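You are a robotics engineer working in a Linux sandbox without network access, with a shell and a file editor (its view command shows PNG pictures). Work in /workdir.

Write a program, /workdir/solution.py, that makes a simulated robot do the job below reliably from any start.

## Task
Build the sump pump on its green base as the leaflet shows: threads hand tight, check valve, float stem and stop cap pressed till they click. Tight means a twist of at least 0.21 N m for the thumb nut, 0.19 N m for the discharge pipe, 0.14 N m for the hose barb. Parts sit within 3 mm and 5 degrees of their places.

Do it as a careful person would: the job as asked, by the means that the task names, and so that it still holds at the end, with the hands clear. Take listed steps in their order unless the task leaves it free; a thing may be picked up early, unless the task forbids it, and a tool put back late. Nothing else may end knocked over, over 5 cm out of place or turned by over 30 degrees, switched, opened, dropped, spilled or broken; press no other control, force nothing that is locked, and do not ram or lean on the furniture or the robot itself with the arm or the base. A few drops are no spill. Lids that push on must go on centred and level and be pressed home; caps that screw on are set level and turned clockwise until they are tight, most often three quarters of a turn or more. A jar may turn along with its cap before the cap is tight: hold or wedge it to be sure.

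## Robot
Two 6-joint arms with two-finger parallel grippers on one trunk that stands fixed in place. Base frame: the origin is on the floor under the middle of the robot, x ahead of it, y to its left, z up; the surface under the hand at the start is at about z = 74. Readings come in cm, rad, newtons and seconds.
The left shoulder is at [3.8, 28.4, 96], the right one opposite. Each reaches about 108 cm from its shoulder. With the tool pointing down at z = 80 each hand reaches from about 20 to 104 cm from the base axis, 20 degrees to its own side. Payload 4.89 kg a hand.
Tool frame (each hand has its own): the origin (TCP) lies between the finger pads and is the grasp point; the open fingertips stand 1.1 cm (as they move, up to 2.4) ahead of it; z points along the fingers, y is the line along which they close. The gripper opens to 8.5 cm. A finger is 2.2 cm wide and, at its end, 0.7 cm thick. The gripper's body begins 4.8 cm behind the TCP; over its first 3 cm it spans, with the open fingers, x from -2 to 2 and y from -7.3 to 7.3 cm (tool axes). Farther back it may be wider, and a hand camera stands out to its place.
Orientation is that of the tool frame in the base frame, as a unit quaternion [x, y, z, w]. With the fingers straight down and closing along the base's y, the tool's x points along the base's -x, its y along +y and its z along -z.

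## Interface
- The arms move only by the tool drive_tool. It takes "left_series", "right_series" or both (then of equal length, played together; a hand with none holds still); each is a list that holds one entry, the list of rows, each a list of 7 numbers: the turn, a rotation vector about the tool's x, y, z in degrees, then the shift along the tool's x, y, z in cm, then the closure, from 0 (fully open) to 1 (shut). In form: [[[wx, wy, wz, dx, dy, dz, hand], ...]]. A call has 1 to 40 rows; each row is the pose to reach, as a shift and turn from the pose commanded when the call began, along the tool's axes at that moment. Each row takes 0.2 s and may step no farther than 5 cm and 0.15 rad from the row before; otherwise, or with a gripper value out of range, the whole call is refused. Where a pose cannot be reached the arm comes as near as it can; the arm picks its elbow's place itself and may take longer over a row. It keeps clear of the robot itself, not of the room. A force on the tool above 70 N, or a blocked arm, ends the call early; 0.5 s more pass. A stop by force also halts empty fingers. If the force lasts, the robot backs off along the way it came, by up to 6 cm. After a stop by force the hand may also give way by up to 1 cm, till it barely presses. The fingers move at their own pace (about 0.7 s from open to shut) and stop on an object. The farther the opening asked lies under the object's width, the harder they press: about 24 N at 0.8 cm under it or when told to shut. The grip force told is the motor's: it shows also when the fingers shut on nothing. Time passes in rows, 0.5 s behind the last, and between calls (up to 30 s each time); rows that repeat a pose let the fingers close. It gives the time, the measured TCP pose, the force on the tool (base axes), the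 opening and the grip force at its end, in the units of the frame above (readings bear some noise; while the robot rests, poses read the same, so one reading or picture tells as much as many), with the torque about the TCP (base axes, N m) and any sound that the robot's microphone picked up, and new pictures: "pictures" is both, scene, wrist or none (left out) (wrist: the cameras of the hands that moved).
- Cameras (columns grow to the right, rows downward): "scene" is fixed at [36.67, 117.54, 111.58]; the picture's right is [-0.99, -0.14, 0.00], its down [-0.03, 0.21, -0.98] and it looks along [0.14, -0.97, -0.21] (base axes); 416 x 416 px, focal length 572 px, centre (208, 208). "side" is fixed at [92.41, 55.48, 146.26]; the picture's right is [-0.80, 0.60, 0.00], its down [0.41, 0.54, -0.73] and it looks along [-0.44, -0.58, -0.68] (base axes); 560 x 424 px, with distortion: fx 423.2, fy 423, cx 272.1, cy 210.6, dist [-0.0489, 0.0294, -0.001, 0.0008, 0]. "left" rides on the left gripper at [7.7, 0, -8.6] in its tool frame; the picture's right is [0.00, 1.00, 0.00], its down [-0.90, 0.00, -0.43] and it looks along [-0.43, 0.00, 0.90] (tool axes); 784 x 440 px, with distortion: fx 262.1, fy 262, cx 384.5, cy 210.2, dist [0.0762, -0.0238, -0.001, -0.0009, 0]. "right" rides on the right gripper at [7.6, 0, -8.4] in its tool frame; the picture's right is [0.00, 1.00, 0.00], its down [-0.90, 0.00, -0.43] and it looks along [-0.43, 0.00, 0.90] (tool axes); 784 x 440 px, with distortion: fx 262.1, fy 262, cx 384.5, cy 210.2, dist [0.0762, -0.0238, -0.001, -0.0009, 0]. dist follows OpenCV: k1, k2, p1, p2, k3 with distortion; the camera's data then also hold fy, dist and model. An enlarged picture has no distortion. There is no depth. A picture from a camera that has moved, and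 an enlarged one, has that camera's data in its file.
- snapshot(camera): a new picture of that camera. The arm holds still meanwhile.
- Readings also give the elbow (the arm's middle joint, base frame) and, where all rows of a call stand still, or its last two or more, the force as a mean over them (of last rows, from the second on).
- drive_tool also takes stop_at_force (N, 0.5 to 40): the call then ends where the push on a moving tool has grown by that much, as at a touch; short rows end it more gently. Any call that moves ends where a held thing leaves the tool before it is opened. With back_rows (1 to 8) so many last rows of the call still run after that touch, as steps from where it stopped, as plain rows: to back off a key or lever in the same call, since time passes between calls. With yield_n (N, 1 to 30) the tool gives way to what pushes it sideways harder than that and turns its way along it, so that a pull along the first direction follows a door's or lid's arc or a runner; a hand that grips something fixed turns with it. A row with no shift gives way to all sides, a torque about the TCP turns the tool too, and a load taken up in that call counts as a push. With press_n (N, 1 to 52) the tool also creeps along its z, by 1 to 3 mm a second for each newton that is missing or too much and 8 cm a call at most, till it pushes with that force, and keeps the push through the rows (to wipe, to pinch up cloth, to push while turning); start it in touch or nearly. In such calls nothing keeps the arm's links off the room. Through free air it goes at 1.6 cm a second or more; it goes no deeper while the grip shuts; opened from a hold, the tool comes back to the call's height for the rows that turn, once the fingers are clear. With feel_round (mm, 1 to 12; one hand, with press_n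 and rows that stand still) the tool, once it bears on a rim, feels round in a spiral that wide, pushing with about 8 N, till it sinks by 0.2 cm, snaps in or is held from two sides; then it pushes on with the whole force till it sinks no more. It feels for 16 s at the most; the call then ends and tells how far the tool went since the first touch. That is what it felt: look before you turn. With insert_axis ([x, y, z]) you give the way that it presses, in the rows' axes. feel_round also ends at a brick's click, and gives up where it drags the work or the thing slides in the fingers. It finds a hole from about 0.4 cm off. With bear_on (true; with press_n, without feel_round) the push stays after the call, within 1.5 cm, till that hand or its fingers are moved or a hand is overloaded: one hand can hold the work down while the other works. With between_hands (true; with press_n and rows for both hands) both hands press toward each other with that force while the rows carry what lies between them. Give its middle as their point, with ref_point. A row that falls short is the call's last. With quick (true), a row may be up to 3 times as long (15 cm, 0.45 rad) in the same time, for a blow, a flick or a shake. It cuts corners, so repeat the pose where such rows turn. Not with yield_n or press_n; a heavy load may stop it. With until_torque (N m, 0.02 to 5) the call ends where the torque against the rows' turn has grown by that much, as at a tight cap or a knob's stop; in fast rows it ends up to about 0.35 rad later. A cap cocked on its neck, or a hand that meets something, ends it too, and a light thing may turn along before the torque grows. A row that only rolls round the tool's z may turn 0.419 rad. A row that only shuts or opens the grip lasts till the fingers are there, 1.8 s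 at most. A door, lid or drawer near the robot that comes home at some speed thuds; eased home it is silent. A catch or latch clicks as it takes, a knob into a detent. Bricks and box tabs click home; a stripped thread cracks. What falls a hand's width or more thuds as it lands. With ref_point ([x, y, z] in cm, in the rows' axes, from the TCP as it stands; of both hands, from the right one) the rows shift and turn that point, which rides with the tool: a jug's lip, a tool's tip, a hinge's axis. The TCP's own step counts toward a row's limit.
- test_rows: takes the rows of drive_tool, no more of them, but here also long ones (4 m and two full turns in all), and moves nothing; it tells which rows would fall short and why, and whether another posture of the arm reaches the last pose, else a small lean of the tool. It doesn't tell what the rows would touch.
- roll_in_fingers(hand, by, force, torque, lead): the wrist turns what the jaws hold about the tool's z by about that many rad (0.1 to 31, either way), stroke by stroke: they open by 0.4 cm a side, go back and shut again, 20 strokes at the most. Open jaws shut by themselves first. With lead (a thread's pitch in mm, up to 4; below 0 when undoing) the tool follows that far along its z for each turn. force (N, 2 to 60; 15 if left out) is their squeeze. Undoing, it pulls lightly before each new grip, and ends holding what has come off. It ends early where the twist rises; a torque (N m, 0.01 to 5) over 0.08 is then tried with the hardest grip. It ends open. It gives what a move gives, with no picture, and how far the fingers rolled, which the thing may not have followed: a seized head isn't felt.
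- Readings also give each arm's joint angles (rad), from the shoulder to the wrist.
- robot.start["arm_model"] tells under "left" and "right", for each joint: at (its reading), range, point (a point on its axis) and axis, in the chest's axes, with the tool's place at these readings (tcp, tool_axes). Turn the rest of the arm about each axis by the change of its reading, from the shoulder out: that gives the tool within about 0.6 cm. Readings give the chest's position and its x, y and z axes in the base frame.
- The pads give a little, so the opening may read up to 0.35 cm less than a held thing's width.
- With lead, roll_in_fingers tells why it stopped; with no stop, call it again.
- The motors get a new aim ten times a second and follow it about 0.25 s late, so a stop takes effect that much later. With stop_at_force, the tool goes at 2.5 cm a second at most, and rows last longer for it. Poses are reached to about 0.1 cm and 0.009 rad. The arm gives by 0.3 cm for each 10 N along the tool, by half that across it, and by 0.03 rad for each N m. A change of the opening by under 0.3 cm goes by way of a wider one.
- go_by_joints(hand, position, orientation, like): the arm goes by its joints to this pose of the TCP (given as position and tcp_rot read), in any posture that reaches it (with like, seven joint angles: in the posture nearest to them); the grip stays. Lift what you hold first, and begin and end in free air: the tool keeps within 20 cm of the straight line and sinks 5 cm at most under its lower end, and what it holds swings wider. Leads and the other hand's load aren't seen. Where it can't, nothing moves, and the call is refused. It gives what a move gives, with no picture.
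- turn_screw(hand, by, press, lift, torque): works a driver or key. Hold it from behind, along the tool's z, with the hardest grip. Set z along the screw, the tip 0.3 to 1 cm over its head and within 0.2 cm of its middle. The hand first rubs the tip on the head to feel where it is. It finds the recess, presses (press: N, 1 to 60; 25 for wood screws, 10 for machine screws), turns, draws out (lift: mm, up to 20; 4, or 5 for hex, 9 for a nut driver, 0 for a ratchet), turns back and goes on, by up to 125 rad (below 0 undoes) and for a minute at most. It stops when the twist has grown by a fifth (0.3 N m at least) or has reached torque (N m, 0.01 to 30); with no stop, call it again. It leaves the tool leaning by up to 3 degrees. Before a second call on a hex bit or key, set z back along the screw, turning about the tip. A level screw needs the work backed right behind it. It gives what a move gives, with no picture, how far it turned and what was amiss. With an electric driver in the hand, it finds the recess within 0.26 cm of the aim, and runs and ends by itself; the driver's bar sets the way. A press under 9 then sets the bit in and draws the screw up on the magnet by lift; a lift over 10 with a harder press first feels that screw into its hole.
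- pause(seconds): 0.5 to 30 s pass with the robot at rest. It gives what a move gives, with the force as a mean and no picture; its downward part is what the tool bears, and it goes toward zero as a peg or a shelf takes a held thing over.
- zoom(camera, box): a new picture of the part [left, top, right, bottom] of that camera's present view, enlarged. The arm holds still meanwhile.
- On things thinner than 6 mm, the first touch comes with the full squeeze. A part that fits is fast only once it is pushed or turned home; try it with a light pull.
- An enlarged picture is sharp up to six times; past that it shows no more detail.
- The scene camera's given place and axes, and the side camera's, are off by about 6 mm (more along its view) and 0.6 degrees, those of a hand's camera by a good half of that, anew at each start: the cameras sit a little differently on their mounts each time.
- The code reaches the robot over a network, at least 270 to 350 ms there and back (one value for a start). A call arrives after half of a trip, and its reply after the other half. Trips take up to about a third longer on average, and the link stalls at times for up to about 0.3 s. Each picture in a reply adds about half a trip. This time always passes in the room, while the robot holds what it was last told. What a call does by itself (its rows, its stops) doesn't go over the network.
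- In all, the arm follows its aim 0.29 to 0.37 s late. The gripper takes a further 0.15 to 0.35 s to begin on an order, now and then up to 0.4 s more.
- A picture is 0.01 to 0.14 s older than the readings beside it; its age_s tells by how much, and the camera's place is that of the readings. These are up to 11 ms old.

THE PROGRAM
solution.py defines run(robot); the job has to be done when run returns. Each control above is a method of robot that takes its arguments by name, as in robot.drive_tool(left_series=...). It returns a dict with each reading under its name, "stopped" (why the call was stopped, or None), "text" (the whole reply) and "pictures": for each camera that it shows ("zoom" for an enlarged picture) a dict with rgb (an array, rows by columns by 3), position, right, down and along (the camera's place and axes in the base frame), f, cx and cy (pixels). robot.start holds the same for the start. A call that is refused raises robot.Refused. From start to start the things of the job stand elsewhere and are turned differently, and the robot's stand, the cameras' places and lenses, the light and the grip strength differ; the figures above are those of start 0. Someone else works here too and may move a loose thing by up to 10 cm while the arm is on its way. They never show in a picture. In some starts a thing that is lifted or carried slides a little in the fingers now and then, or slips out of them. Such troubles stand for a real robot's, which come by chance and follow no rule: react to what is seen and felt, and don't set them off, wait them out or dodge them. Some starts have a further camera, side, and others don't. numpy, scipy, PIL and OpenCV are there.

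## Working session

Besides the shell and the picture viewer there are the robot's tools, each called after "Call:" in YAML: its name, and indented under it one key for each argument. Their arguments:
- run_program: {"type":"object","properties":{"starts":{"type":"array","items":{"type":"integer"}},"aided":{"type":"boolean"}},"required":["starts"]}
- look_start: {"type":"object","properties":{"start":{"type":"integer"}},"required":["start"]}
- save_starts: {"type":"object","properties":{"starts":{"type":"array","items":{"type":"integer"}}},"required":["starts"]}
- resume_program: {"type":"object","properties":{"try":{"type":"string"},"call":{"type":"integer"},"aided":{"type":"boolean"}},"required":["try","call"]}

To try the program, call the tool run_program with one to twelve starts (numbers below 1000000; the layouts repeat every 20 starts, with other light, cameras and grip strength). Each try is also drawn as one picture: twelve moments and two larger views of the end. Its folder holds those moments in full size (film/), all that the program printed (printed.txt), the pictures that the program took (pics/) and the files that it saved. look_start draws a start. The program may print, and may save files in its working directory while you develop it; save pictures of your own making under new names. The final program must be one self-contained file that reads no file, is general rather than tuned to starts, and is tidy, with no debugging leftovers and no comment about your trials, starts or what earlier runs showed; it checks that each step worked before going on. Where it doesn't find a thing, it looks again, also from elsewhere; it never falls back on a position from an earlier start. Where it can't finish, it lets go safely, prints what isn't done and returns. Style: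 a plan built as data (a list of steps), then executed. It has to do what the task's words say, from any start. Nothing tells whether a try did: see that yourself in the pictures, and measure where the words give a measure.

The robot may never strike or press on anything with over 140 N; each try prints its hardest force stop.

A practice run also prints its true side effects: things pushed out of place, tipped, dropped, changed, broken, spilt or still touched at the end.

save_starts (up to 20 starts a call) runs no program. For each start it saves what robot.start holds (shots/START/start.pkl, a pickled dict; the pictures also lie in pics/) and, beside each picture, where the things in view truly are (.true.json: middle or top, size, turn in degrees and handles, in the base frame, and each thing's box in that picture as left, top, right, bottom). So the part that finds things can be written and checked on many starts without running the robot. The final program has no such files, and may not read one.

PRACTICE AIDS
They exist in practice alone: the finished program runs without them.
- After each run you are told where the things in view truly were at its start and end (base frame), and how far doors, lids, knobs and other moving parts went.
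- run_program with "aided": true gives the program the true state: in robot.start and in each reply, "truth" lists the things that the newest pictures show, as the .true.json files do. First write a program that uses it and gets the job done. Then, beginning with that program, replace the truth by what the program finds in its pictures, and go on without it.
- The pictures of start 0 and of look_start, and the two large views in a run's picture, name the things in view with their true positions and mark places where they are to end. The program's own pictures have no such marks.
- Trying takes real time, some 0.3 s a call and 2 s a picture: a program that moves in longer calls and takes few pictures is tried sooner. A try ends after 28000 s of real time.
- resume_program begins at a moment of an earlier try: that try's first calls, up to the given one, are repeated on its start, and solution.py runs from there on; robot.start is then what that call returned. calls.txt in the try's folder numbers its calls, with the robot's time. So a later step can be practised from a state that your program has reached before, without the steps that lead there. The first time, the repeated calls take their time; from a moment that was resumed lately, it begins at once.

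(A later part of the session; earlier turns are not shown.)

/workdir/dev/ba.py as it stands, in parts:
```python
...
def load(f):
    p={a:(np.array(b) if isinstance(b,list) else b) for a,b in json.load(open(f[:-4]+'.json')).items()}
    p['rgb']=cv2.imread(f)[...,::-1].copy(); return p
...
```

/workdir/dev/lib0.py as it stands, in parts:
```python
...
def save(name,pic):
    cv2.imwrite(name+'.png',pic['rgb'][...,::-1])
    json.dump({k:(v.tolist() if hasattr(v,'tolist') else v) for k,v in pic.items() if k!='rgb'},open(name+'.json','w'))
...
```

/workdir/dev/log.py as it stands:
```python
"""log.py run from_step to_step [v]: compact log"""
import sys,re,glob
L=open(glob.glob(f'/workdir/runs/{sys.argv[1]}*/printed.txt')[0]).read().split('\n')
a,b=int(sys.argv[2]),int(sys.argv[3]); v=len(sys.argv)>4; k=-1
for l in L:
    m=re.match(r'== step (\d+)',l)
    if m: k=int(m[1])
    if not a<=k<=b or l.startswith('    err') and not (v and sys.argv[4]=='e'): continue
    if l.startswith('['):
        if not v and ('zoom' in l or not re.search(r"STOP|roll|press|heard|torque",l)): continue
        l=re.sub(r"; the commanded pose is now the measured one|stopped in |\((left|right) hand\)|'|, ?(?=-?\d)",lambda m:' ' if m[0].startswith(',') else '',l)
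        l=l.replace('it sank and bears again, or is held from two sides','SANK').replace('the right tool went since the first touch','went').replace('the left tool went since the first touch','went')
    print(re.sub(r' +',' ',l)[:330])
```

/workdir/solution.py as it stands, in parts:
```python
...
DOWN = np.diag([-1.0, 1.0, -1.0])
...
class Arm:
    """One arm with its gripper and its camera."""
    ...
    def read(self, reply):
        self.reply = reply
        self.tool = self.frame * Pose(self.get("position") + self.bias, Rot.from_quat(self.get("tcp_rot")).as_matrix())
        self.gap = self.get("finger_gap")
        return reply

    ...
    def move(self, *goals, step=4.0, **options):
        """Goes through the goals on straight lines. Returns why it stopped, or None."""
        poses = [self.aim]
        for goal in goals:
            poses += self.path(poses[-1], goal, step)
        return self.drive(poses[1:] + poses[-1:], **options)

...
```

View /workdir/start0/pics/000_side.png

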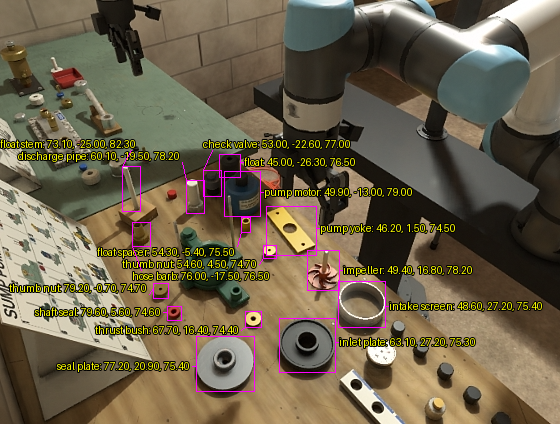

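```bash
cd /workdir; ls runs/015_start0 runs/015_start0/* | head -60; ls pics; python dev/log.py 015_start0 8 16 | cut -c1-260
```

```text
runs/015_start0/calls.txt
runs/015_start0/film.png
runs/015_start0/printed.txt
runs/015_start0/solution.py

runs/015_start0:
calls.txt
film.png
printed.txt
solution.py
== step 8 thumb nut after call 194, real 541
 choose left 3.62 take 15.0 leave 15.0 lean 0.0 slack 31.6 19.9
 look thumb nut 0.65 [-0.01 0.06 0. ]
 look thumb nut 0.75 [0.04 0.03 0. ]
 look thumb nut 0.75 [-0.01 0.06 0. ]
 held [-0.08 0. -0. ]
 in hand 0.8 0.85 moved [-0.22 0.02 0.21] [-0.23 -0.98 0. ]
 in hand 0.65 0.75 moved [-0.25 0.01 0.24] [-0.1 -0.92 0. ]
 seat 0.68 449 [0.03 0.04 0. ]
 over [-0.03 0.03 2.15]
[209] t=422.4 drive l 12 {stop_at_force: 8} p=[61.46 0.48 94.03] F=[0.4 0.7 0.5] M=[0.03 -0.03 0.06] gap=2.9/24.0 STOP row 10 : force; (5.7s)
 lowered [0.04 0.04 0.61]
[210] t=465.9 roll_ l {hand: left, by: 12.566370614359172, force: 20, torque: 0.273, lead: 1.5} p=[61.49 0.49 93.75] F=[-0.14 0.12 -0.13] M=[-0.01 -0.02 -0.02] gap=4.42/0.0 [fingers rolled: 12.566, strokes: 5] (88.4s)
 rolled [-0.06 -0.03 0.33]
[211] t=518.0 roll_ l {hand: left, by: 12.566370614359172, force: 20, torque: 0.273, lead: 1.5} p=[61.42 0.5 93.58] F=[0.06 -0.02 0.18] M=[0.02 0.0 -0.02] gap=4.42/0.2 [fingers rolled: 12.566, strokes: 5] (102.7s)
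 rolled [-0.13 -0.05 0.16]
[212] t=570.6 roll_ l {hand: left, by: 12.566370614359172, force: 20, torque: 0.273, lead: 1.5} p=[61.4 0.51 93.32] F=[-0.13 -0.01 0.07] M=[-0.02 0.02 0.0] gap=4.42/0.1 [fingers rolled: 12.566, strokes: 5] (139.6s)
 rolled [-0.17 -0.03 -0.1 ]
[213] t=624.0 roll_ l {hand: left, by: 12.566370614359172, force: 20, torque: 0.273, lead: 1.5} p=[61.47 0.52 93.16] F=[0.1 0.22 0.03] M=[0.03 -0.01 0.03] gap=4.42/0.0 [fingers rolled: 12.566, strokes: 5] (123.8s)
 rolled [-0.11 -0. -0.26]
[214] t=651.6 roll_ l {hand: left, by: 12.566370614359172, force: 20, torque: 0.273, lead: 1.5} p=[61.51 0.52 93.14] F=[-0.1 0.16 0.03] M=[0.02 -0.01 -0.02] gap=4.42/0.0 STOP the twist at the wrist rose to the torque asked for [fingers rolled: 1.431, strokes: 
 rolled [ 0.08 -0.02 -0.28]
 inspect (0.86, 214.0) [-0.02 0. -0.17] 0.14
== step 9 thumb nut after call 218, real 1114
 choose left 35.23 take 30.0 leave 45.0 lean 0.0 slack 7.9 10.4
 look thumb nut 0.78 [-0.07 -0.05 0. ]
 look thumb nut 0.74 [0.05 0.04 0. ]
 look thumb nut 0.78 [ 0.03 -0. 0. ]
 held [-0.05 -0.02 -0.04]
 in hand 0.79 0.83 moved [-0.23 -0.01 0.22] [ 0.04 -1.01 -0. ]
 in hand 0.7 0.82 moved [-0.26 0. 0.26] [-0.02 -1.42 -0. ]
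 seat 0.73 21 [ 0.02 -0.02 0. ]
 over [-0.05 -0.07 2.18]
[235] t=685.2 drive l 12 {stop_at_force: 8} p=[73.52 0.45 94.88] F=[-1.7 0.9 0.7] M=[-0.04 0.05 0.01] gap=3.03/24.0 STOP row 7 : force; (4.5s)
 lowered [ 0.05 -0.05 1.48]
[236] t=702.8 drive l 3 {press_n: 12, feel_round: 3} p=[73.69 0.8 94.76] F=[0.06 -0.43 6.45] M=[-0.23 0.07 -0.06] gap=2.88/23.3 [went: [0.18 0.36 -0.1]] (75.9s)
 felt [0.24 0.28 1.36]
[237] t=746.5 roll_ l {hand: left, by: 12.566370614359172, force: 20, torque: 0.273, lead: 1.5} p=[73.42 0.66 95.33] F=[0.57 -0.08 0.27] M=[0.02 -0.02 0.0] gap=4.37/0.1 [fingers rolled: 12.566, strokes: 5] (138.8s)
 rolled [-0.1 0.08 1.93]
[238] t=800.3 roll_ l {hand: left, by: 12.566370614359172, force: 20, torque: 0.273, lead: 1.5} p=[73.31 0.67 96.08] F=[0.23 -0.09 0.9] M=[0.0 -0.03 0.03] gap=0.0/18.9 STOP the grip shut on nothing [fingers rolled: 10.123, strokes: 4] (122.8s)
 rolled [-0.14 0.13 2.68]
[239] t=802.7 roll_ l {hand: left, by: 12.566370614359172, force: 20, torque: 0.273, lead: 1.5} p=[73.31 0.67 96.08] F=[0.24 -0.06 0.85] M=[0.01 -0.02 -0.02] gap=0.0/18.3 STOP the jaws are shut, and hold nothing [fingers rolled: 0.0, strokes: 0] (9.5s)
 rolled [-0.14 0.13 2.68]
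[240] t=805.1 roll_ l {hand: left, by: 12.566370614359172, force: 20, torque: 0.273, lead: 1.5} p=[73.31 0.67 96.08] F=[-0.03 0.2 1.11] M=[0.0 0.02 -0.02] gap=0.0/18.7 STOP the jaws are shut, and hold nothing [fingers rolled: 0.0, strokes: 0] (10.7s)
 rolled [-0.14 0.13 2.68]
[241] t=807.6 roll_ l {hand: left, by: 12.566370614359172, force: 20, torque: 0.273, lead: 1.5} p=[73.31 0.67 96.08] F=[0.13 -0.09 0.97] M=[0.02 0.03 0.0] gap=0.0/18.1 STOP the jaws are shut, and hold nothing [fingers rolled: 0.0, strokes: 0] (10.0s)
 rolled [-0.14 0.13 2.68]
[242] t=810.0 roll_ l {hand: left, by: 12.566370614359172, force: 20, torque: 0.273, lead: 1.5} p=[73.31 0.67 96.08] F=[0.22 0.03 0.88] M=[-0.03 -0.01 0.03] gap=0.0/18.3 STOP the jaws are shut, and hold nothing [fingers rolled: 0.0, strokes: 0] (9.4s)
 rolled [-0.14 0.13 2.68]
 inspect (0.45, 216.0) [-0.01 0.07 -0.14] 0.05
== step 10 discharge pipe after call 246, real 1534
 choose right 45.48 take 135.0 leave 150.0 lean 0.0 slack 33.4 21.7
 look discharge pipe 0.69 [-0.07 -0.02 0. ]
 look discharge pipe 0.76 [-0.02 0.04 0. ]
 look discharge pipe 0.5 [-0.04 -0.04 0. ]
 held [-0.16 0.03 0.14]
 in hand 0.65 0.78 moved [ 0.06 0.02 -0.11] [-0.25 -0.05 -0. ]
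 in hand 0.46 0.6 moved [ 0.08 -0. -0.14] [ 0.19 -0.03 0. ]
 seat 0.55 314 [0.01 0.04 0. ]
 over [0.04 0.01 1.67]
[264] t=853.4 drive r 10 {stop_at_force: 8} p=[67.57 -9.35 86.4] F=[-3.9 -1.3 1.1] M=[0.02 -0.04 -0.01] gap=2.64/23.7 STOP row 7 : force; (5.5s)
 lowered [-0.09 -0.01 0.68]
[265] t=896.6 roll_ r {hand: right, by: 12.566370614359172, force: 20, torque: 0.24700000000000003, lead: 1.5} p=[67.51 -9.3 86.02] F=[-0.12 0.04 0.04] M=[0.0 0.01 0.03] gap=3.91/0.0 [fingers rolled: 12.566, strokes: 5] (99.2s)
 rolled [ 0.24 -0.18 0.3 ]
[266] t=934.3 roll_ r {hand: right, by: 12.566370614359172, force: 20, torque: 0.24700000000000003, lead: 1.5} p=[67.5 -9.31 85.92] F=[-0.1 -0.05 0.13] M=[-0.01 0.04 0.01] gap=3.91/0.0 STOP the twist at the wrist rose to the torque asked for [fingers rolled: 6
 rolled [ 0.27 -0.04 0.2 ]
 inspect (0.73, 422.0) [ 0.03 -0.03 0.15] 0.25
== step 11 check valve after call 270, real 1756
 choose right 0.16 take 45.0 leave 60.0 lean 0.0 slack 42.0 20.9
 look check valve 0.79 [ 0.04 -0.05 0. ]
 look check valve 0.91 [-0.01 0.04 0. ]
 look check valve 0.84 [-0.02 0.06 0. ]
 held [-0.04 0.02 0. ]
 in hand 0.92 0.92 moved [ 0.02 0. -0.09] [-0.03 -0.38 0. ]
 in hand 0.82 0.85 moved [-0.01 0. -0.05] [-0.06 -0.5 0. ]
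 seat 0.69 151 [ 0.06 -0.02 0. ]
 over [0.07 0.02 1.92]
[284] t=968.2 drive r 11 {stop_at_force: 8} p=[67.54 -9.27 89.0] F=[-0.6 0.3 0.4] M=[0.0 -0.02 -0.02] gap=4.59/24.0 STOP row 11 : force; (11.2s)
 lowered [0.04 0.08 0.07]
[285] t=970.8 drive r 8 {press_n: 20} p=[67.55 -9.25 88.41] F=[-2.87 -1.19 13.8] M=[-0.06 0.15 0.0] gap=4.59/23.5 [heard: snap] (9.4s)
 pressed [ 0.05 0.1 -0.52]
[286] t=973.3 drive r 8 {press_n: 35} p=[67.62 -9.14 86.25] F=[-3.33 0.61 20.58] M=[0.0 0.1 0.0] gap=4.55/23.4 (10.0s)
 pressed [ 0.14 0.22 -2.68]
 inspect (0.93, 395.0) [-0.01 0.04 -0.41] 0.12
== step 12 hose barb after call 290, real 1833
 choose right 0.24 take 15.0 leave 30.0 lean 0.0 slack 18.4 20.0
 look hose barb 0.56 [0.04 0.06 0. ]
 look hose barb 0.75 [0.01 0.03 0. ]
[295] t=990.1 drive r 16 {stop_at_force: 5} p=[76.04 -17.65 76.1] F=[0.5 1.0 0.8] M=[0.01 0.01 -0.01] gap=4.91/0.1 STOP row 16 : force; (3.1s)
 TROUBLE the fingers met something on their way down to the hose barb
 choose right 0.24 take 15.0 leave 30.0 lean 0.0 slack 18.4 20.0
 look hose barb 0.55 [-0.03 -0.04 0. ]
 look hose barb 0.73 [-0.01 0.04 0. ]
 look hose barb 0.78 [0.06 0. 0. ]
 held [-0.07 0.02 0.07]
 in hand 0.78 0.74 moved [ 0.07 0. -0.08] [-0.16 -0.06 0. ]
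 in hand 0.69 0.65 moved [ 0.01 -0. -0.01] [-0.08 0.05 -0. ]
 seat 0.58 171 [-0.11 -0.04 0. ]
 over [-0.04 -0.04 1.78]
[310] t=1016.6 drive r 10 {stop_at_force: 8} p=[67.42 -9.28 92.0] F=[0.1 0.6 -0.6] M=[0.03 0.01 0.0] gap=3.54/23.7 STOP row 10 : force; (9.4s)
 lowered [0.13 0.11 0.28]
[311] t=1069.8 roll_ r {hand: right, by: 12.566370614359172, force: 20, torque: 0.18200000000000002, lead: 1.5} p=[67.48 -9.32 91.76] F=[-0.02 -0.13 -0.12] M=[0.02 0.02 -0.02] gap=5.36/0.0 [fingers rolled: 12.566, strokes: 6] (137.6s)
 rolled [0.19 0.08 0.04]
[312] t=1143.7 roll_ r {hand: right, by: 12.566370614359172, force: 20, torque: 0.18200000000000002, lead: 1.5} p=[67.49 -9.29 91.49] F=[0.0 -0.12 0.1] M=[-0.01 -0.01 0.0] gap=5.36/0.0 [fingers rolled: 12.566, strokes: 9] (206.1s)
 rolled [ 0.22 0.1 -0.23]
[313] t=1226.6 roll_ r {hand: right, by: 12.566370614359172, force: 20, torque: 0.18200000000000002, lead: 1.5} p=[67.51 -9.34 91.56] F=[0.09 0.13 0.13] M=[-0.02 0.01 0.02] gap=5.36/0.0 STOP the twist at the wrist rose to the torque asked for [fingers rolled: 
 rolled [ 0.12 0.07 -0.16]
 inspect (0.64, 390.0) [ 0.05 0.05 -0.43] 0.51
== step 13 float stem after call 317, real 2494
 choose right 0.27 take 30.0 leave 60.0 lean 0.0 slack 21.5 10.2
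 look float stem 0.79 [0.03 0.03 0. ]
 look float stem 0.83 [0.08 0.02 0. ]
 look float stem 0.75 [-0.13 -0. 0. ]
 held [ 0.03 -0.01 -0.02]
 in hand 0.75 0.87 moved [ 0.05 0.01 -0.57] [-0. 0.13 -0. ]
 in hand 0.63 0.88 moved [ 0.06 -0. -0.51] [0.31 0.32 0. ]
 seat 0.64 119 [-0.04 0.06 0. ]
 over [-0.02 -0.07 2.59]
[332] t=1263.2 drive r 13 {stop_at_force: 8} p=[67.48 10.27 88.18] F=[-1.0 -1.9 2.1] M=[0.02 -0.04 -0.01] gap=1.15/23.3 STOP row 11 : force; [heard: snap] (9.6s)
 lowered [-0.07 -0.1 0.53]
[333] t=1265.8 drive r 8 {press_n: 20} p=[67.48 10.26 88.18] F=[-3.33 -2.9 16.79] M=[-0.11 0.06 -0.03] gap=1.15/23.5 (10.3s)
 pressed [-0.03 -0.08 0.53]
[334] t=1268.3 drive r 8 {press_n: 35} p=[67.54 10.41 85.59] F=[-2.03 -0.61 19.25] M=[-0.09 0.18 -0.02] gap=1.15/24.5 (11.2s)
 pressed [ 0.06 0.11 -2.06]
 inspect (0.91, 227.0) [-0.04 -0.04 0.04] 0.05
== step 14 float spacer after call 338, real 2583
 choose right 0.8 take 75.0 leave 60.0 lean 0.0 slack 32.2 11.4
 look float spacer 0.68 [ 0.01 -0.04 0. ]
 look float spacer 0.92 [-0.02 0.07 0. ]
 look float spacer 0.72 [ 0.05 -0.01 0. ]
 held [-0.12 0.03 -0.7 ]
 in hand 0.9 0.91 moved [-0.16 0. 0.24] [ 0.04 1.02 -0. ]
 in hand 0.57 0.82 moved [-0.21 0. 0.3 ] [-0.11 0.89 0. ]
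 seat 0.83 130 [-0.09 -0.16 0. ]
 over [-0.05 -0. 13.46]
[353] t=1300.3 drive r 38 {stop_at_force: 8} p=[67.24 9.72 93.86] F=[0.5 0.1 0.4] M=[0.02 0.05 0.03] gap=2.14/24.1 STOP row 6 : force; (5.5s)
 lowered [-0.04 -0.08 12.69]
[354] t=1314.4 drive r 3 {press_n: 12, feel_round: 3} p=[67.45 10.25 85.88] F=[0.16 0.13 4.81] M=[-0.01 0.01 -0.02] gap=2.14/23.9 [went: [0.21 0.52 -8.0]] (67.5s)
 felt [0.12 0.37 4.71]
 inspect (0.95, 259.0) [0.03 0.17 0.19] 0.19
== step 15 float after call 358, real 2696
 choose right 0.54 take 30.0 leave 60.0 lean 0.0 slack 50.9 10.8
 look float 0.93 [ 0.05 -0.02 0. ]
 look float 0.89 [0.03 0.04 0. ]
 look float 0.89 [-0.05 0.09 0. ]
 held [-0.39 0.08 0.43]
 in hand 0.94 0.93 moved [ 0.02 -0. -0.02] [0.01 0.05 0. ]
 in hand 0.88 0.89 moved [ 0.01 -0.01 0. ] [-0.01 0.07 -0. ]
 seat 0.88 44 [-0.03 -0.07 0. ]
 over [-0.05 -0.21 10.44]
[375] t=1353.0 drive r 40 {stop_at_force: 8} p=[67.28 10.09 92.08] F=[3.0 3.9 -1.5] M=[0.06 -0.03 0.0] gap=5.33/23.6 STOP row 20 : force; (18.8s)
 lowered [-0.17 -0.04 5.97]
[376] t=1358.9 drive r 3 {press_n: 12, feel_round: 3} p=[67.39 10.11 86.1] F=[1.7 3.04 2.36] M=[0.02 0.02 0.01] gap=5.33/22.7 STOP row 3 : SANK [went: [0.12 0.09 -5.86]] (27.0s)
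 felt [-0.2 -0.19 -0.01]
 inspect (0.95, 374.0) [-0.03 0.04 -0. ] 0.04
== step 16 stop cap after call 380, real 2791
 choose right 0.2 take -0.0 leave 30.0 lean 0.0 slack 34.1 9.3
 look stop cap 0.59 [-0.02 -0.03 0. ]
 look stop cap 0.87 [ 0.06 -0. 0. ]
 look stop cap 0.89 [ 0.03 -0.22 0. ]
 held [-0.41 0.05 0.57]
 in hand 0.89 0.88 moved [ 0.04 0.01 -0.04] [-0.04 0.7 -0. ]
 in hand 0.83 0.83 moved [ 0.02 0.01 -0.01] [-0.12 0.45 0. ]
 seat 0.8 82 [-0.18 -0.13 0. ]
 over [-0.11 -0.14 1.58]
[397] t=1393.6 drive r 10 {stop_at_force: 8} p=[67.13 10.15 93.6] F=[0.1 -0.7 -0.2] M=[0.0 0.0 -0.02] gap=2.35/23.2 STOP row 5 : force; (3.7s)
 lowered [-0.08 -0.11 1.23]
[398] t=1399.2 drive r 3 {press_n: 12, feel_round: 3} p=[67.19 10.26 92.24] F=[1.23 1.33 7.43] M=[-0.02 0.0 0.02] gap=2.35/24.1 STOP row 3 : SANK [went: [0.08 0.12 -1.27]] (22.7s)
 felt [ 0.04 0.07 -0.12]
[399] t=1401.8 drive r 8 {press_n: 20} p=[67.24 10.25 91.88] F=[0.06 0.44 15.46] M=[0.08 0.03 0.01] gap=2.35/23.4 [heard: snap] (10.6s)
 pressed [ 0.12 0.08 -0.48]
[400] t=1404.3 drive r 8 {press_n: 35} p=[67.15 10.07 88.75] F=[0.32 0.38 17.96] M=[0.04 0.02 0.02] gap=2.32/22.9 (11.5s)
 pressed [ 0.02 -0.1 -3.61]
 inspect (0.93, 284.0) [0.16 0.15 0.12] 0.35
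== end after call 404, real 2897
```

```bash
cd /workdir; for d in runs/*; do echo $d $(ls $d); done; ls runs/002_start1/*; ls shots/0 shots/0/pics; cat shots/0/pics/000_side.true.json | python -c "
import json,sys
for t in json.load(sys.stdin): print(t)" | head -30; du -sh runs
```

```text
runs/002_start1 pics
runs/003_start0 calls.txt film.png printed.txt solution.py
runs/004_start0 calls.txt film.png printed.txt solution.py
runs/005_start0 calls.txt film.png printed.txt solution.py v_a.json v_a.png v_b.json v_b.png v_c.json v_c.png v_d.json v_d.png v_e.json v_e.png z_a_impeller.json z_a_impeller.png z_a_inletplate.json z_a_inletplate.png z_a_intakescreen.json z_a_intakescreen.png z_a_sealplate.json z_a_sealplate.png z_a_thrustbush.json z_a_thrustbush.png z_b_base.json z_b_base.png z_b_baseL.json z_b_baseL.png z_b_baseR.json z_b_baseR.png z_b_rods.json z_b_rods.png z_b_shaftseal.json z_b_shaftseal.png z_c_cap.json z_c_cap.png z_c_checkvalve.json z_c_checkvalve.png z_c_dischargepipe.json z_c_dischargepipe.png z_c_floatspacer.json z_c_floatspacer.png z_c_floatstem.json z_c_floatstem.png z_c_hosebarb.json z_c_hosebarb.png z_c_pumpmotor.json z_c_pumpmotor.png z_d_checkvalve.json z_d_checkvalve.png z_d_float.json z_d_float.png z_d_pumpmotor.json z_d_pumpmotor.png z_d_pumpyoke.json z_d_pumpyoke.png z_e_base.json z_e_base.png
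runs/006_start0 calls.txt film.png printed.txt r0.json r0.png r1.json r1.png r2.json r2.png r3.json r3.png r4.json r4.png r5.json r5.png solution.py v0.json v0.png v1.json v1.png v2.json v2.png v3.json v3.png v4.json v4.png v5.json v5.png z0.json z0.png z1.json z1.png z2.json z2.png z3.json z3.png z4.json z4.png z5.json z5.png
runs/007_start0 calls.txt film.png printed.txt solution.py v0.json v0.png v1.json v1.png v2.json v2.png v3.json v3.png z0.json z0.png z1.json z1.png z2.json z2.png z3.json z3.png
runs/008_start0 calls.txt film.png log.pkl printed.txt solution.py v_B0.json v_B0.png v_B1.json v_B1.png v_B2.json v_B2.png v_B3.json v_B3.png v_B4.json v_B4.png v_B5.json v_B5.png v_B6.json v_B6.png v_P0.json v_P0.png v_P1.json v_P1.png v_P2.json v_P2.png v_P3.json v_P3.png v_P4.json v_P4.png z_B0_base.json z_B0_base.png z_B0_mid.json z_B0_mid.png z_B1_base.json z_B1_base.png z_B1_mid.json z_B1_mid.png z_B2_base.json z_B2_base.png z_B2_mid.json z_B2_mid.png z_B3_base.json z_B3_base.png z_B3_mid.json z_B3_mid.png z_B4_base.json z_B4_base.png z_B4_mid.json z_B4_mid.png z_B5_base.json z_B5_base.png z_B5_mid.json z_B5_mid.png z_B6_base.json z_B6_base.png z_B6_boss.json z_B6_boss.png z_B6_sock.json z_B6_sock.png z_B6_tips.json z_B6_tips.png z_P0_impeller.json z_P0_impeller.png z_P0_inletplate.json z_P0_inletplate.png z_P0_intakescreen.json z_P0_intakescreen.png z_P0_sealplate.json z_P0_sealplate.png z_P0_thrustbush.json z_P0_thrustbush.png z_P1_impeller.json z_P1_impeller.png z_P1_inletplate.json z_P1_inletplate.png z_P1_intakescreen.json z_P1_intakescreen.png z_P1_sealplate.json z_P1_sealplate.png z_P1_thrustbush.json z_P1_thrustbush.png z_P2_checkvalve.json z_P2_checkvalve.png z_P2_dischargepipe.json z_P2_dischargepipe.png z_P2_float.json z_P2_float.png z_P2_floatspacer.json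 z_P2_floatspacer.png z_P2_nut.json z_P2_nut.png z_P2_pumpmotor.json z_P2_pumpmotor.png z_P2_pumpyoke.json z_P2_pumpyoke.png z_P3_cap.json z_P3_cap.png z_P3_checkvalve.json z_P3_checkvalve.png z_P3_dischargepipe.json z_P3_dischargepipe.png z_P3_float.json z_P3_float.png z_P3_hosebarb.json z_P3_hosebarb.png z_P3_pumpmotor.json z_P3_pumpmotor.png z_P4_cap.json z_P4_cap.png z_P4_floatstem.json z_P4_floatstem.png z_P4_hosebarb.json z_P4_hosebarb.png z_P4_nut.json z_P4_nut.png z_P4_shaftseal.json z_P4_shaftseal.png
runs/009_start0 calls.txt film.png log.pkl printed.txt solution.py v_B0.json v_B0.png v_B1.json v_B1.png v_B2.json v_B2.png v_B3.json v_B3.png v_B4.json v_B4.png v_B5.json v_B5.png v_B6.json v_B6.png v_P0.json v_P0.png v_P1.json v_P1.png v_P2.json v_P2.png v_P3.json v_P3.png v_P4.json v_P4.png z_B0_base.json z_B0_base.png z_B0_mid.json z_B0_mid.png z_B1_base.json z_B1_base.png z_B1_mid.json z_B1_mid.png z_B2_base.json z_B2_base.png z_B2_mid.json z_B2_mid.png z_B3_base.json z_B3_base.png z_B3_mid.json z_B3_mid.png z_B4_base.json z_B4_base.png z_B4_mid.json z_B4_mid.png z_B5_base.json z_B5_base.png z_B5_mid.json z_B5_mid.png z_B6_base.json z_B6_base.png z_B6_boss.json z_B6_boss.png z_B6_sock.json z_B6_sock.png z_B6_tips.json z_B6_tips.png z_P0_impeller.json z_P0_impeller.png z_P0_inletplate.json z_P0_inletplate.png z_P0_intakescreen.json z_P0_intakescreen.png z_P0_sealplate.json z_P0_sealplate.png z_P0_thrustbush.json z_P0_thrustbush.png z_P1_impeller.json z_P1_impeller.png z_P1_inletplate.json z_P1_inletplate.png z_P1_intakescreen.json z_P1_intakescreen.png z_P1_sealplate.json z_P1_sealplate.png z_P1_thrustbush.json z_P1_thrustbush.png z_P2_checkvalve.json z_P2_checkvalve.png z_P2_dischargepipe.json z_P2_dischargepipe.png z_P2_float.json z_P2_float.png z_P2_floatspacer.json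 z_P2_floatspacer.png z_P2_nut.json z_P2_nut.png z_P2_pumpmotor.json z_P2_pumpmotor.png z_P2_pumpyoke.json z_P2_pumpyoke.png z_P3_cap.json z_P3_cap.png z_P3_checkvalve.json z_P3_checkvalve.png z_P3_dischargepipe.json z_P3_dischargepipe.png z_P3_float.json z_P3_float.png z_P3_hosebarb.json z_P3_hosebarb.png z_P3_pumpmotor.json z_P3_pumpmotor.png z_P4_cap.json z_P4_cap.png z_P4_floatstem.json z_P4_floatstem.png z_P4_hosebarb.json z_P4_hosebarb.png z_P4_nut.json z_P4_nut.png z_P4_shaftseal.json z_P4_shaftseal.png
runs/010_start0 calls.txt film.png printed.txt solution.py
runs/011_start18 calls.txt data.pkl film.png printed.txt solution.py
runs/011_start3 calls.txt data.pkl film.png printed.txt solution.py
runs/012_start13 calls.txt data.pkl film.png printed.txt solution.py
runs/012_start16 calls.txt data.pkl film.png printed.txt solution.py
runs/012_start19 calls.txt data.pkl film.png printed.txt solution.py
runs/012_start2 calls.txt data.pkl film.png printed.txt solution.py
runs/012_start7 calls.txt data.pkl film.png printed.txt solution.py
runs/012_start9 calls.txt data.pkl film.png printed.txt solution.py
runs/013_start0 calls.txt dbg.pkl film.png printed.txt solution.py
runs/014_start0 calls.txt dbg.pkl film.png printed.txt solution.py
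runs/015_start0 calls.txt film.png printed.txt solution.py
runs/015_start21 calls.txt dbg.pkl film.png printed.txt solution.py
000_left.png
000_side.png
shots/0:
pics
start.pkl

shots/0/pics:
000_left.json
000_left.png
000_left.true.json
000_right.json
000_right.png
000_right.true.json
000_scene.json
000_scene.png
000_scene.true.json
000_side.json
000_side.png
000_side.true.json
time_s
things
240M	runs
```

View /workdir/runs/015_start0/film.png

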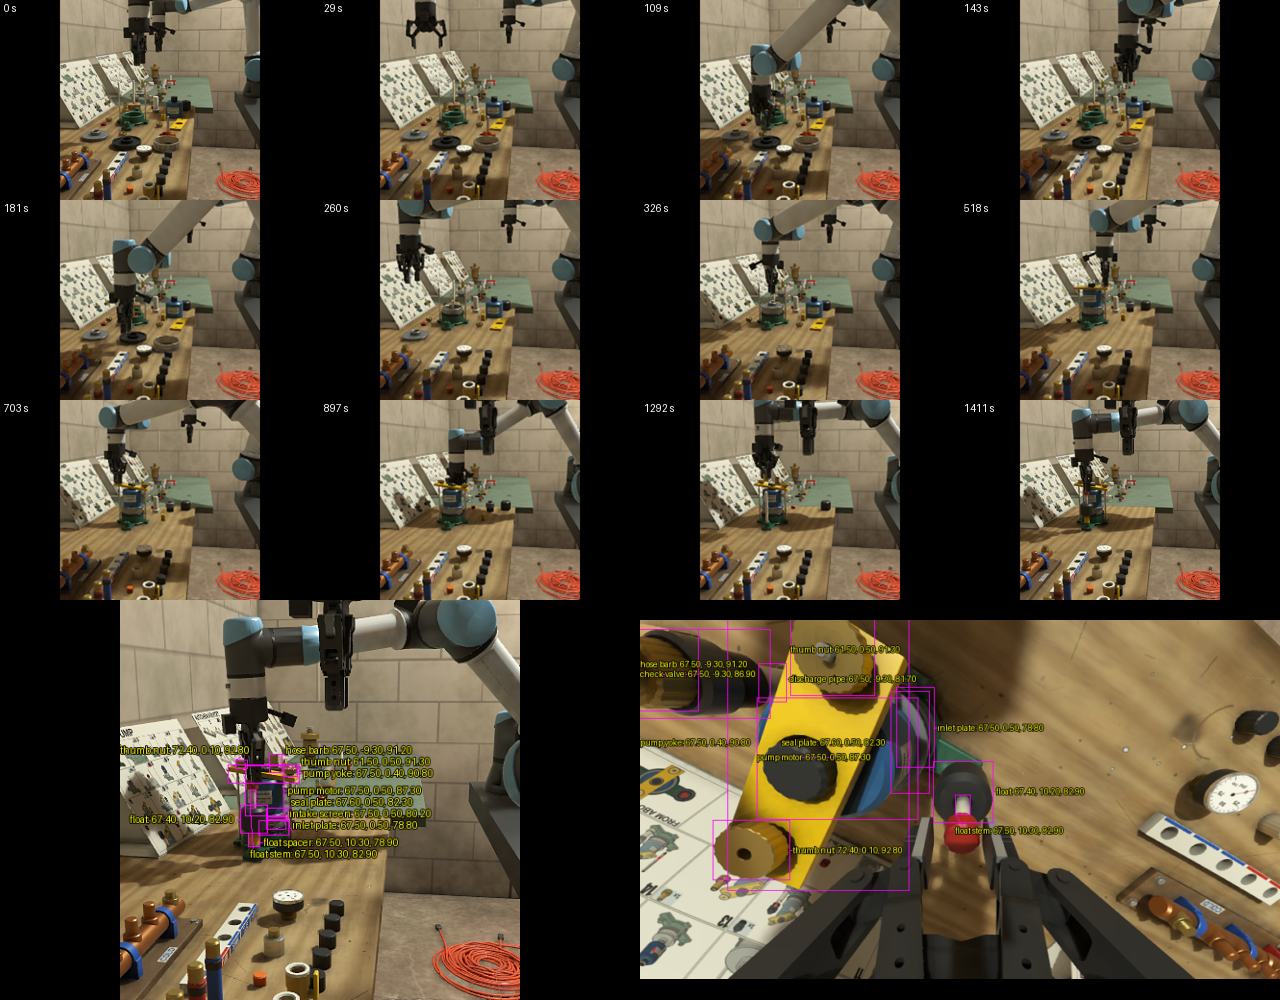

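```bash
cd /workdir; python -c "
import cv2,numpy as np,glob
for r in ('003','004','006','007'):
    print(r,[ (f.split('/')[-1],cv2.imread(f).shape) for f in sorted(glob.glob(f'runs/{r}_start0/*.png'))])
ims=[cv2.imread(f'runs/007_start0/z{i}.png') for i in range(4)]
cv2.imwrite('/tmp/a.png',np.vstack([np.hstack(ims[:2]),np.hstack(ims[2:])]))
"; ls pics runs/002_start1/pics
```

```text
003 [('film.png', (1000, 1280, 3))]
004 [('film.png', (1000, 1280, 3))]
006 [('film.png', (1000, 1280, 3)), ('r0.png', (440, 784, 3)), ('r1.png', (440, 784, 3)), ('r2.png', (440, 784, 3)), ('r3.png', (440, 784, 3)), ('r4.png', (440, 784, 3)), ('r5.png', (440, 784, 3)), ('v0.png', (440, 784, 3)), ('v1.png', (440, 784, 3)), ('v2.png', (440, 784, 3)), ('v3.png', (440, 784, 3)), ('v4.png', (440, 784, 3)), ('v5.png', (440, 784, 3)), ('z0.png', (443, 784, 3)), ('z1.png', (443, 784, 3)), ('z2.png', (443, 784, 3)), ('z3.png', (443, 784, 3)), ('z4.png', (443, 784, 3)), ('z5.png', (443, 784, 3))]
007 [('film.png', (1000, 1280, 3)), ('v0.png', (440, 784, 3)), ('v1.png', (440, 784, 3)), ('v2.png', (440, 784, 3)), ('v3.png', (440, 784, 3)), ('z0.png', (443, 784, 3)), ('z1.png', (443, 784, 3)), ('z2.png', (443, 784, 3)), ('z3.png', (443, 784, 3))]
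pics:

runs/002_start1/pics:
000_left.png
000_side.png
```

View /tmp/a.png

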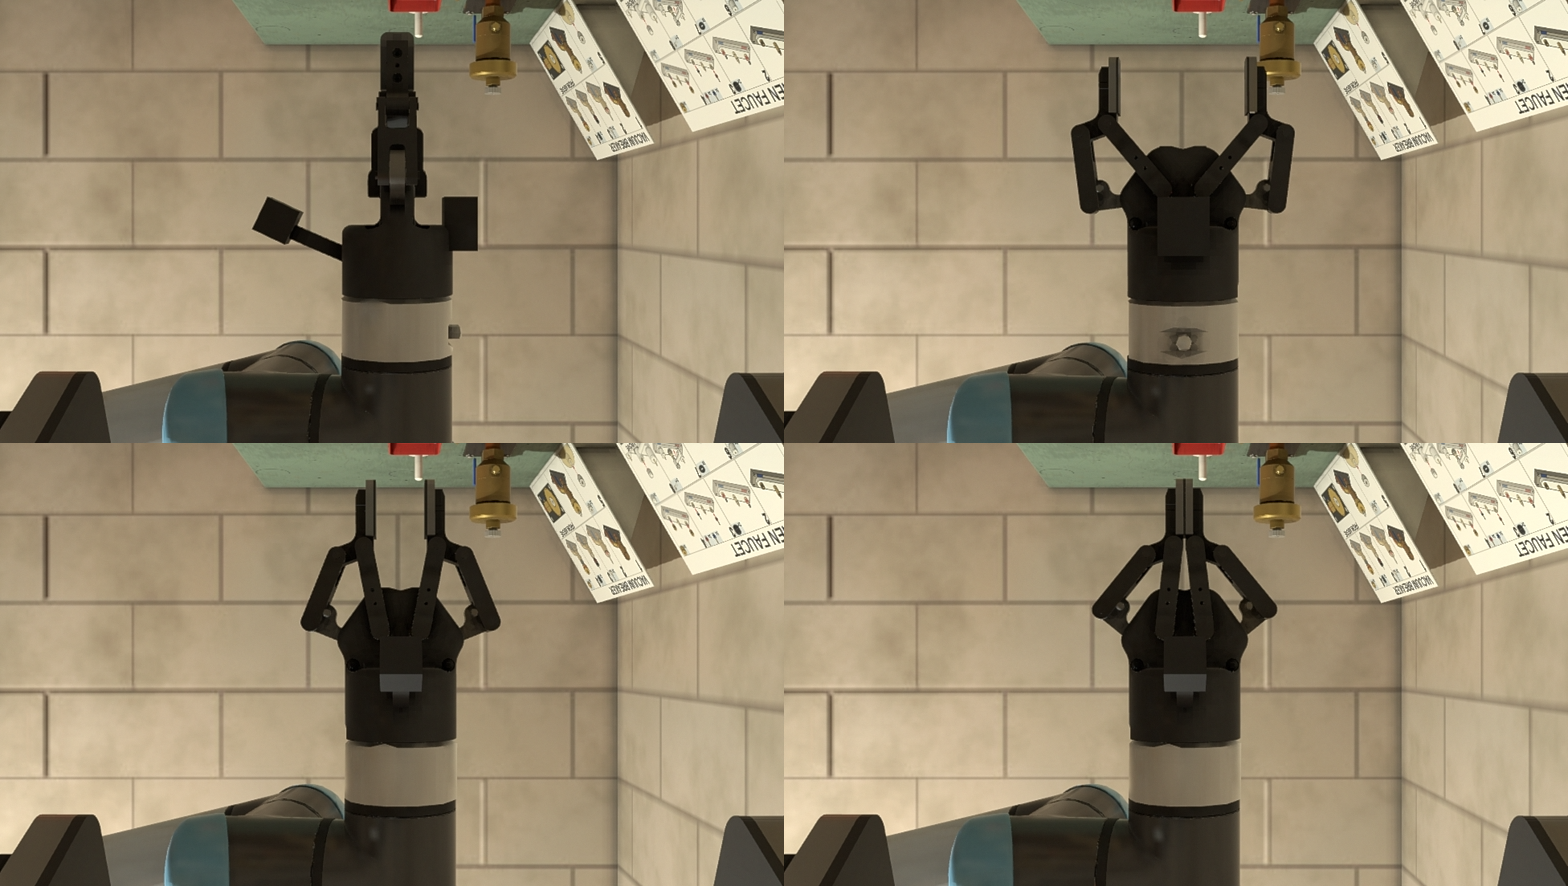

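```bash
cd /workdir; cat runs/004_start0/solution.py | tail -40; python -c "
import json
d=json.load(open('shots/0/pics/000_side.true.json'))
for t in d['things']: print(t)"
```

```text
import numpy as np, cv2, json, pickle, time
from scipy.spatial.transform import Rotation as Rot
DOWN = Rot.from_quat([0,1,0,0])
class Arm:
    def __init__(s, robot, side):
        s.r=robot; s.side=side; s.sync(robot.start); s.grip=0.0
    def sync(s, rep):
        s.p=np.array(rep[s.side+'_position'],float); s.R=Rot.from_quat(rep[s.side+'_tcp_rot'])
    def rows(s,p,R,grip,step=4.5,ang=0.14,n=None):
        d=s.R.inv().apply(np.array(p)-s.p); w=(s.R.inv()*R).as_rotvec()
        n=n or int(max(1,np.ceil(np.linalg.norm(d)/step),np.ceil(np.linalg.norm(w)/ang)))
        return [[*np.degrees(w*k/n).tolist(),*(d*k/n).tolist(),grip] for k in range(1,n+1)]
    def move(s,p,R=None,grip=None,step=4.5,n=None,**kw):
        R=s.R if R is None else R
        s.grip=s.grip if grip is None else grip
        rep=s.r.drive_tool(**{s.side+'_series':[s.rows(p,R,s.grip,step,n=n)]},**kw)
        s.p=np.array(p,float); s.R=R
        if rep['stopped']: print('STOP',rep['stopped']); s.sync(rep)
        return rep
def save(name,pic):
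    cv2.imwrite(name+'.png',pic['rgb'][...,::-1])
    json.dump({k:(v.tolist() if hasattr(v,'tolist') else v) for k,v in pic.items() if k!='rgb'},open(name+'.json','w'))
def run(robot):
    L=Arm(robot,'left')
    R=Rot.from_euler('y',-35,degrees=True)*DOWN
    rep=L.move([80,-10,108],R)
    rep=L.move([80,-10,108],R,pictures='wrist')
    print([t['name'] for t in rep['truth']] if isinstance(rep['truth'],list) else rep['truth'])
    for j in range(3):
      for i in range(3):
        x=215+i*115; y=20+j*80
        z=robot.zoom(camera='left',box=[x,y,x+150,y+95])
{'name': 'thrust bush', 'centre': [67.7, 16.4, 74.4], 'size': [3.2, 3.2, 0.8], 'yaw': -15.0, 'tilt': 0, 'foot_top_z': [74.0, 74.8], 'box': [245, 311, 261, 327]}
{'name': 'impeller', 'centre': [49.4, 16.8, 78.2], 'size': [6.8, 6.8, 8.5], 'yaw': -104.0, 'tilt': 0, 'foot_top_z': [74.0, 82.5], 'box': [307, 250, 339, 290]}
{'name': 'inlet plate', 'centre': [63.1, 27.2, 75.3], 'size': [10.4, 10.4, 2.5], 'yaw': -83.0, 'tilt': 0, 'foot_top_z': [74.0, 76.5], 'box': [279, 318, 335, 372]}
{'name': 'intake screen', 'centre': [48.6, 27.2, 75.4], 'size': [9.2, 9.2, 2.8], 'yaw': -88.0, 'tilt': 0, 'foot_top_z': [74.0, 76.8], 'box': [338, 281, 385, 327]}
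{'name': 'seal plate', 'centre': [77.2, 20.9, 75.4], 'size': [10.4, 10.4, 2.7], 'yaw': -3.0, 'tilt': 0, 'foot_top_z': [74.0, 76.7], 'box': [196, 336, 254, 391]}
{'name': 'shaft seal', 'centre': [79.6, 5.6, 74.6], 'size': [2.4, 2.4, 1.2], 'yaw': 17.0, 'tilt': 0, 'foot_top_z': [74.0, 75.2], 'box': [167, 306, 181, 320]}
{'name': 'pump motor', 'centre': [49.9, -13.0, 79.0], 'size': [8.4, 8.4, 10.0], 'yaw': 177.0, 'tilt': 0, 'foot_top_z': [74.0, 84.0], 'box': [224, 171, 260, 216]}
{'name': 'pump yoke', 'centre': [46.2, 1.5, 74.5], 'size': [4.8, 15.0, 1.0], 'yaw': -8.0, 'tilt': 0, 'foot_top_z': [74.0, 75.0], 'box': [266, 206, 316, 255]}
{'name': 'float spacer', 'centre': [54.3, -5.4, 75.5], 'size': [2.2, 2.2, 3.0], 'yaw': -157.0, 'tilt': 0, 'foot_top_z': [74.0, 77.0], 'box': [241, 217, 250, 232]}
{'name': 'float', 'centre': [45.0, -26.3, 76.5], 'size': [5.4, 5.4, 5.0], 'yaw': 81.0, 'tilt': 0, 'foot_top_z': [74.0, 79.0], 'box': [219, 154, 240, 177]}
{'name': 'thumb nut', 'centre': [54.6, 4.5, 74.7], 'size': [3.0, 3.0, 1.5], 'yaw': -58.0, 'tilt': 0, 'foot_top_z': [74.0, 75.5], 'box': [263, 245, 276, 258]}
{'name': 'thumb nut', 'centre': [79.2, -0.7, 74.7], 'size': [3.0, 3.0, 1.5], 'yaw': 118.0, 'tilt': 0, 'foot_top_z': [74.0, 75.5], 'box': [153, 283, 168, 298]}
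{'name': 'discharge pipe', 'centre': [60.1, -19.5, 78.2], 'size': [3.8, 3.8, 8.5], 'yaw': -71.0, 'tilt': 0, 'foot_top_z': [74.0, 82.5], 'box': [186, 180, 204, 213]}
{'name': 'check valve', 'centre': [53.0, -22.6, 77.0], 'size': [4.6, 4.6, 6.0], 'yaw': -70.0, 'tilt': 0, 'foot_top_z': [74.0, 80.0], 'box': [203, 170, 221, 196]}
{'name': 'hose barb', 'centre': [76.0, -17.5, 76.5], 'size': [3.6, 3.6, 5.0], 'yaw': 3.0, 'tilt': 0, 'foot_top_z': [74.0, 79.0], 'box': [132, 222, 150, 246]}
{'name': 'float stem', 'centre': [73.1, -25.0, 82.3], 'size': [1.2, 1.2, 15.0], 'yaw': -74.0, 'tilt': 0, 'foot_top_z': [74.8, 89.8], 'box': [122, 166, 140, 211]}
```

```bash
cd /workdir; python - <<'E'
s=open('runs/004_start0/solution.py').read()
s=s[:s.index('def run(robot)')]+'''
def run(robot):
    L=Arm(robot,'left')
    R=Rot.from_euler('y',-35,degrees=True)*DOWN
    rep=L.move([80,-10,108],R)
    rep=L.move([80,-10,108],R,pictures='wrist')
    save('all',rep['pictures']['left'])
    for j in range(3):
      for i in range(3):
        x=215+i*115; y=20+j*80
        save(f'leaf{j}{i}',robot.zoom(camera='left',box=[x,y,x+150,y+95])['pictures']['zoom'])
'''
open('solution.py','w').write(s)
E
```

```text
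(no output)
```

Call:
run_program:
  starts: [0]

```text
start 0: the program ran to its end; ended at 9 s after 11 calls; force stops 0; side effects: none; picture: runs/016_start0/film.png
truly, at the start (base frame, cm): thrust bush middle [67.7, 16.4, 74.4], turned -15.0 degrees; impeller middle [49.4, 16.8, 78.2], turned -104.0 degrees; inlet plate middle [63.1, 27.2, 75.3], turned -83.0 degrees; intake screen middle [48.6, 27.2, 75.4], turned -88.0 degrees; seal plate middle [77.2, 20.9, 75.4], turned -3.0 degrees; shaft seal middle [79.6, 5.6, 74.6], turned 17.0 degrees; pump motor middle [49.9, -13.0, 79.0], turned 177.0 degrees; pump yoke middle [46.2, 1.5, 74.5], turned -8.0 degrees; float spacer middle [54.3, -5.4, 75.5], turned -157.0 degrees; float middle [45.0, -26.3, 76.5], turned 81.0 degrees; thumb nut middle [54.6, 4.5, 74.7], turned -58.0 degrees; thumb nut middle [79.2, -0.7, 74.7], turned 118.0 degrees; discharge pipe middle [60.1, -19.5, 78.2], turned -71.0 degrees; check valve middle [53.0, -22.6, 77.0], turned -70.0 degrees; hose barb middle [76.0, -17.5, 76.5], turned 3.0 degrees; float stem middle [73.1, -25.0, 82.3], turned -74.0 degrees
truly, at the end (base frame, cm): thrust bush middle [67.7, 16.4, 74.4], turned -15.0 degrees; impeller middle [49.4, 16.8, 78.2], turned -104.0 degrees; inlet plate middle [63.1, 27.2, 75.3], turned -83.0 degrees; intake screen middle [48.6, 27.2, 75.4], turned -88.0 degrees; seal plate middle [77.2, 20.9, 75.4], turned -3.0 degrees; shaft seal middle [79.6, 5.6, 74.6], turned 17.0 degrees; pump motor middle [49.9, -13.0, 79.0], turned 177.0 degrees; pump yoke middle [46.2, 1.5, 74.5], turned -8.0 degrees; float spacer middle [54.3, -5.4, 75.5], turned -157.0 degrees; float middle [45.0, -26.3, 76.5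], turned 81.0 degrees; thumb nut middle [54.6, 4.5, 74.7], turned -58.0 degrees; thumb nut middle [79.2, -0.7, 74.7], turned 118.0 degrees; discharge pipe middle [60.1, -19.5, 78.2], turned -71.0 degrees; check valve middle [53.0, -22.6, 77.0], turned -70.0 degrees; hose barb middle [76.0, -17.5, 76.5], turned 3.0 degrees; float stem middle [73.1, -25.0, 82.3], turned -74.0 degrees
```

```bash
cd /workdir; python -c "
import cv2,numpy as np,glob
rows=[np.hstack([cv2.resize(cv2.imread(f'runs/016_start0/leaf{j}{i}.png'),(630,399),interpolation=cv2.INTER_AREA) for i in range(3)]) for j in range(3)]
cv2.imwrite('/tmp/a.png',np.vstack(rows)[::-1,::-1])
"
```

```text
(no output)
```

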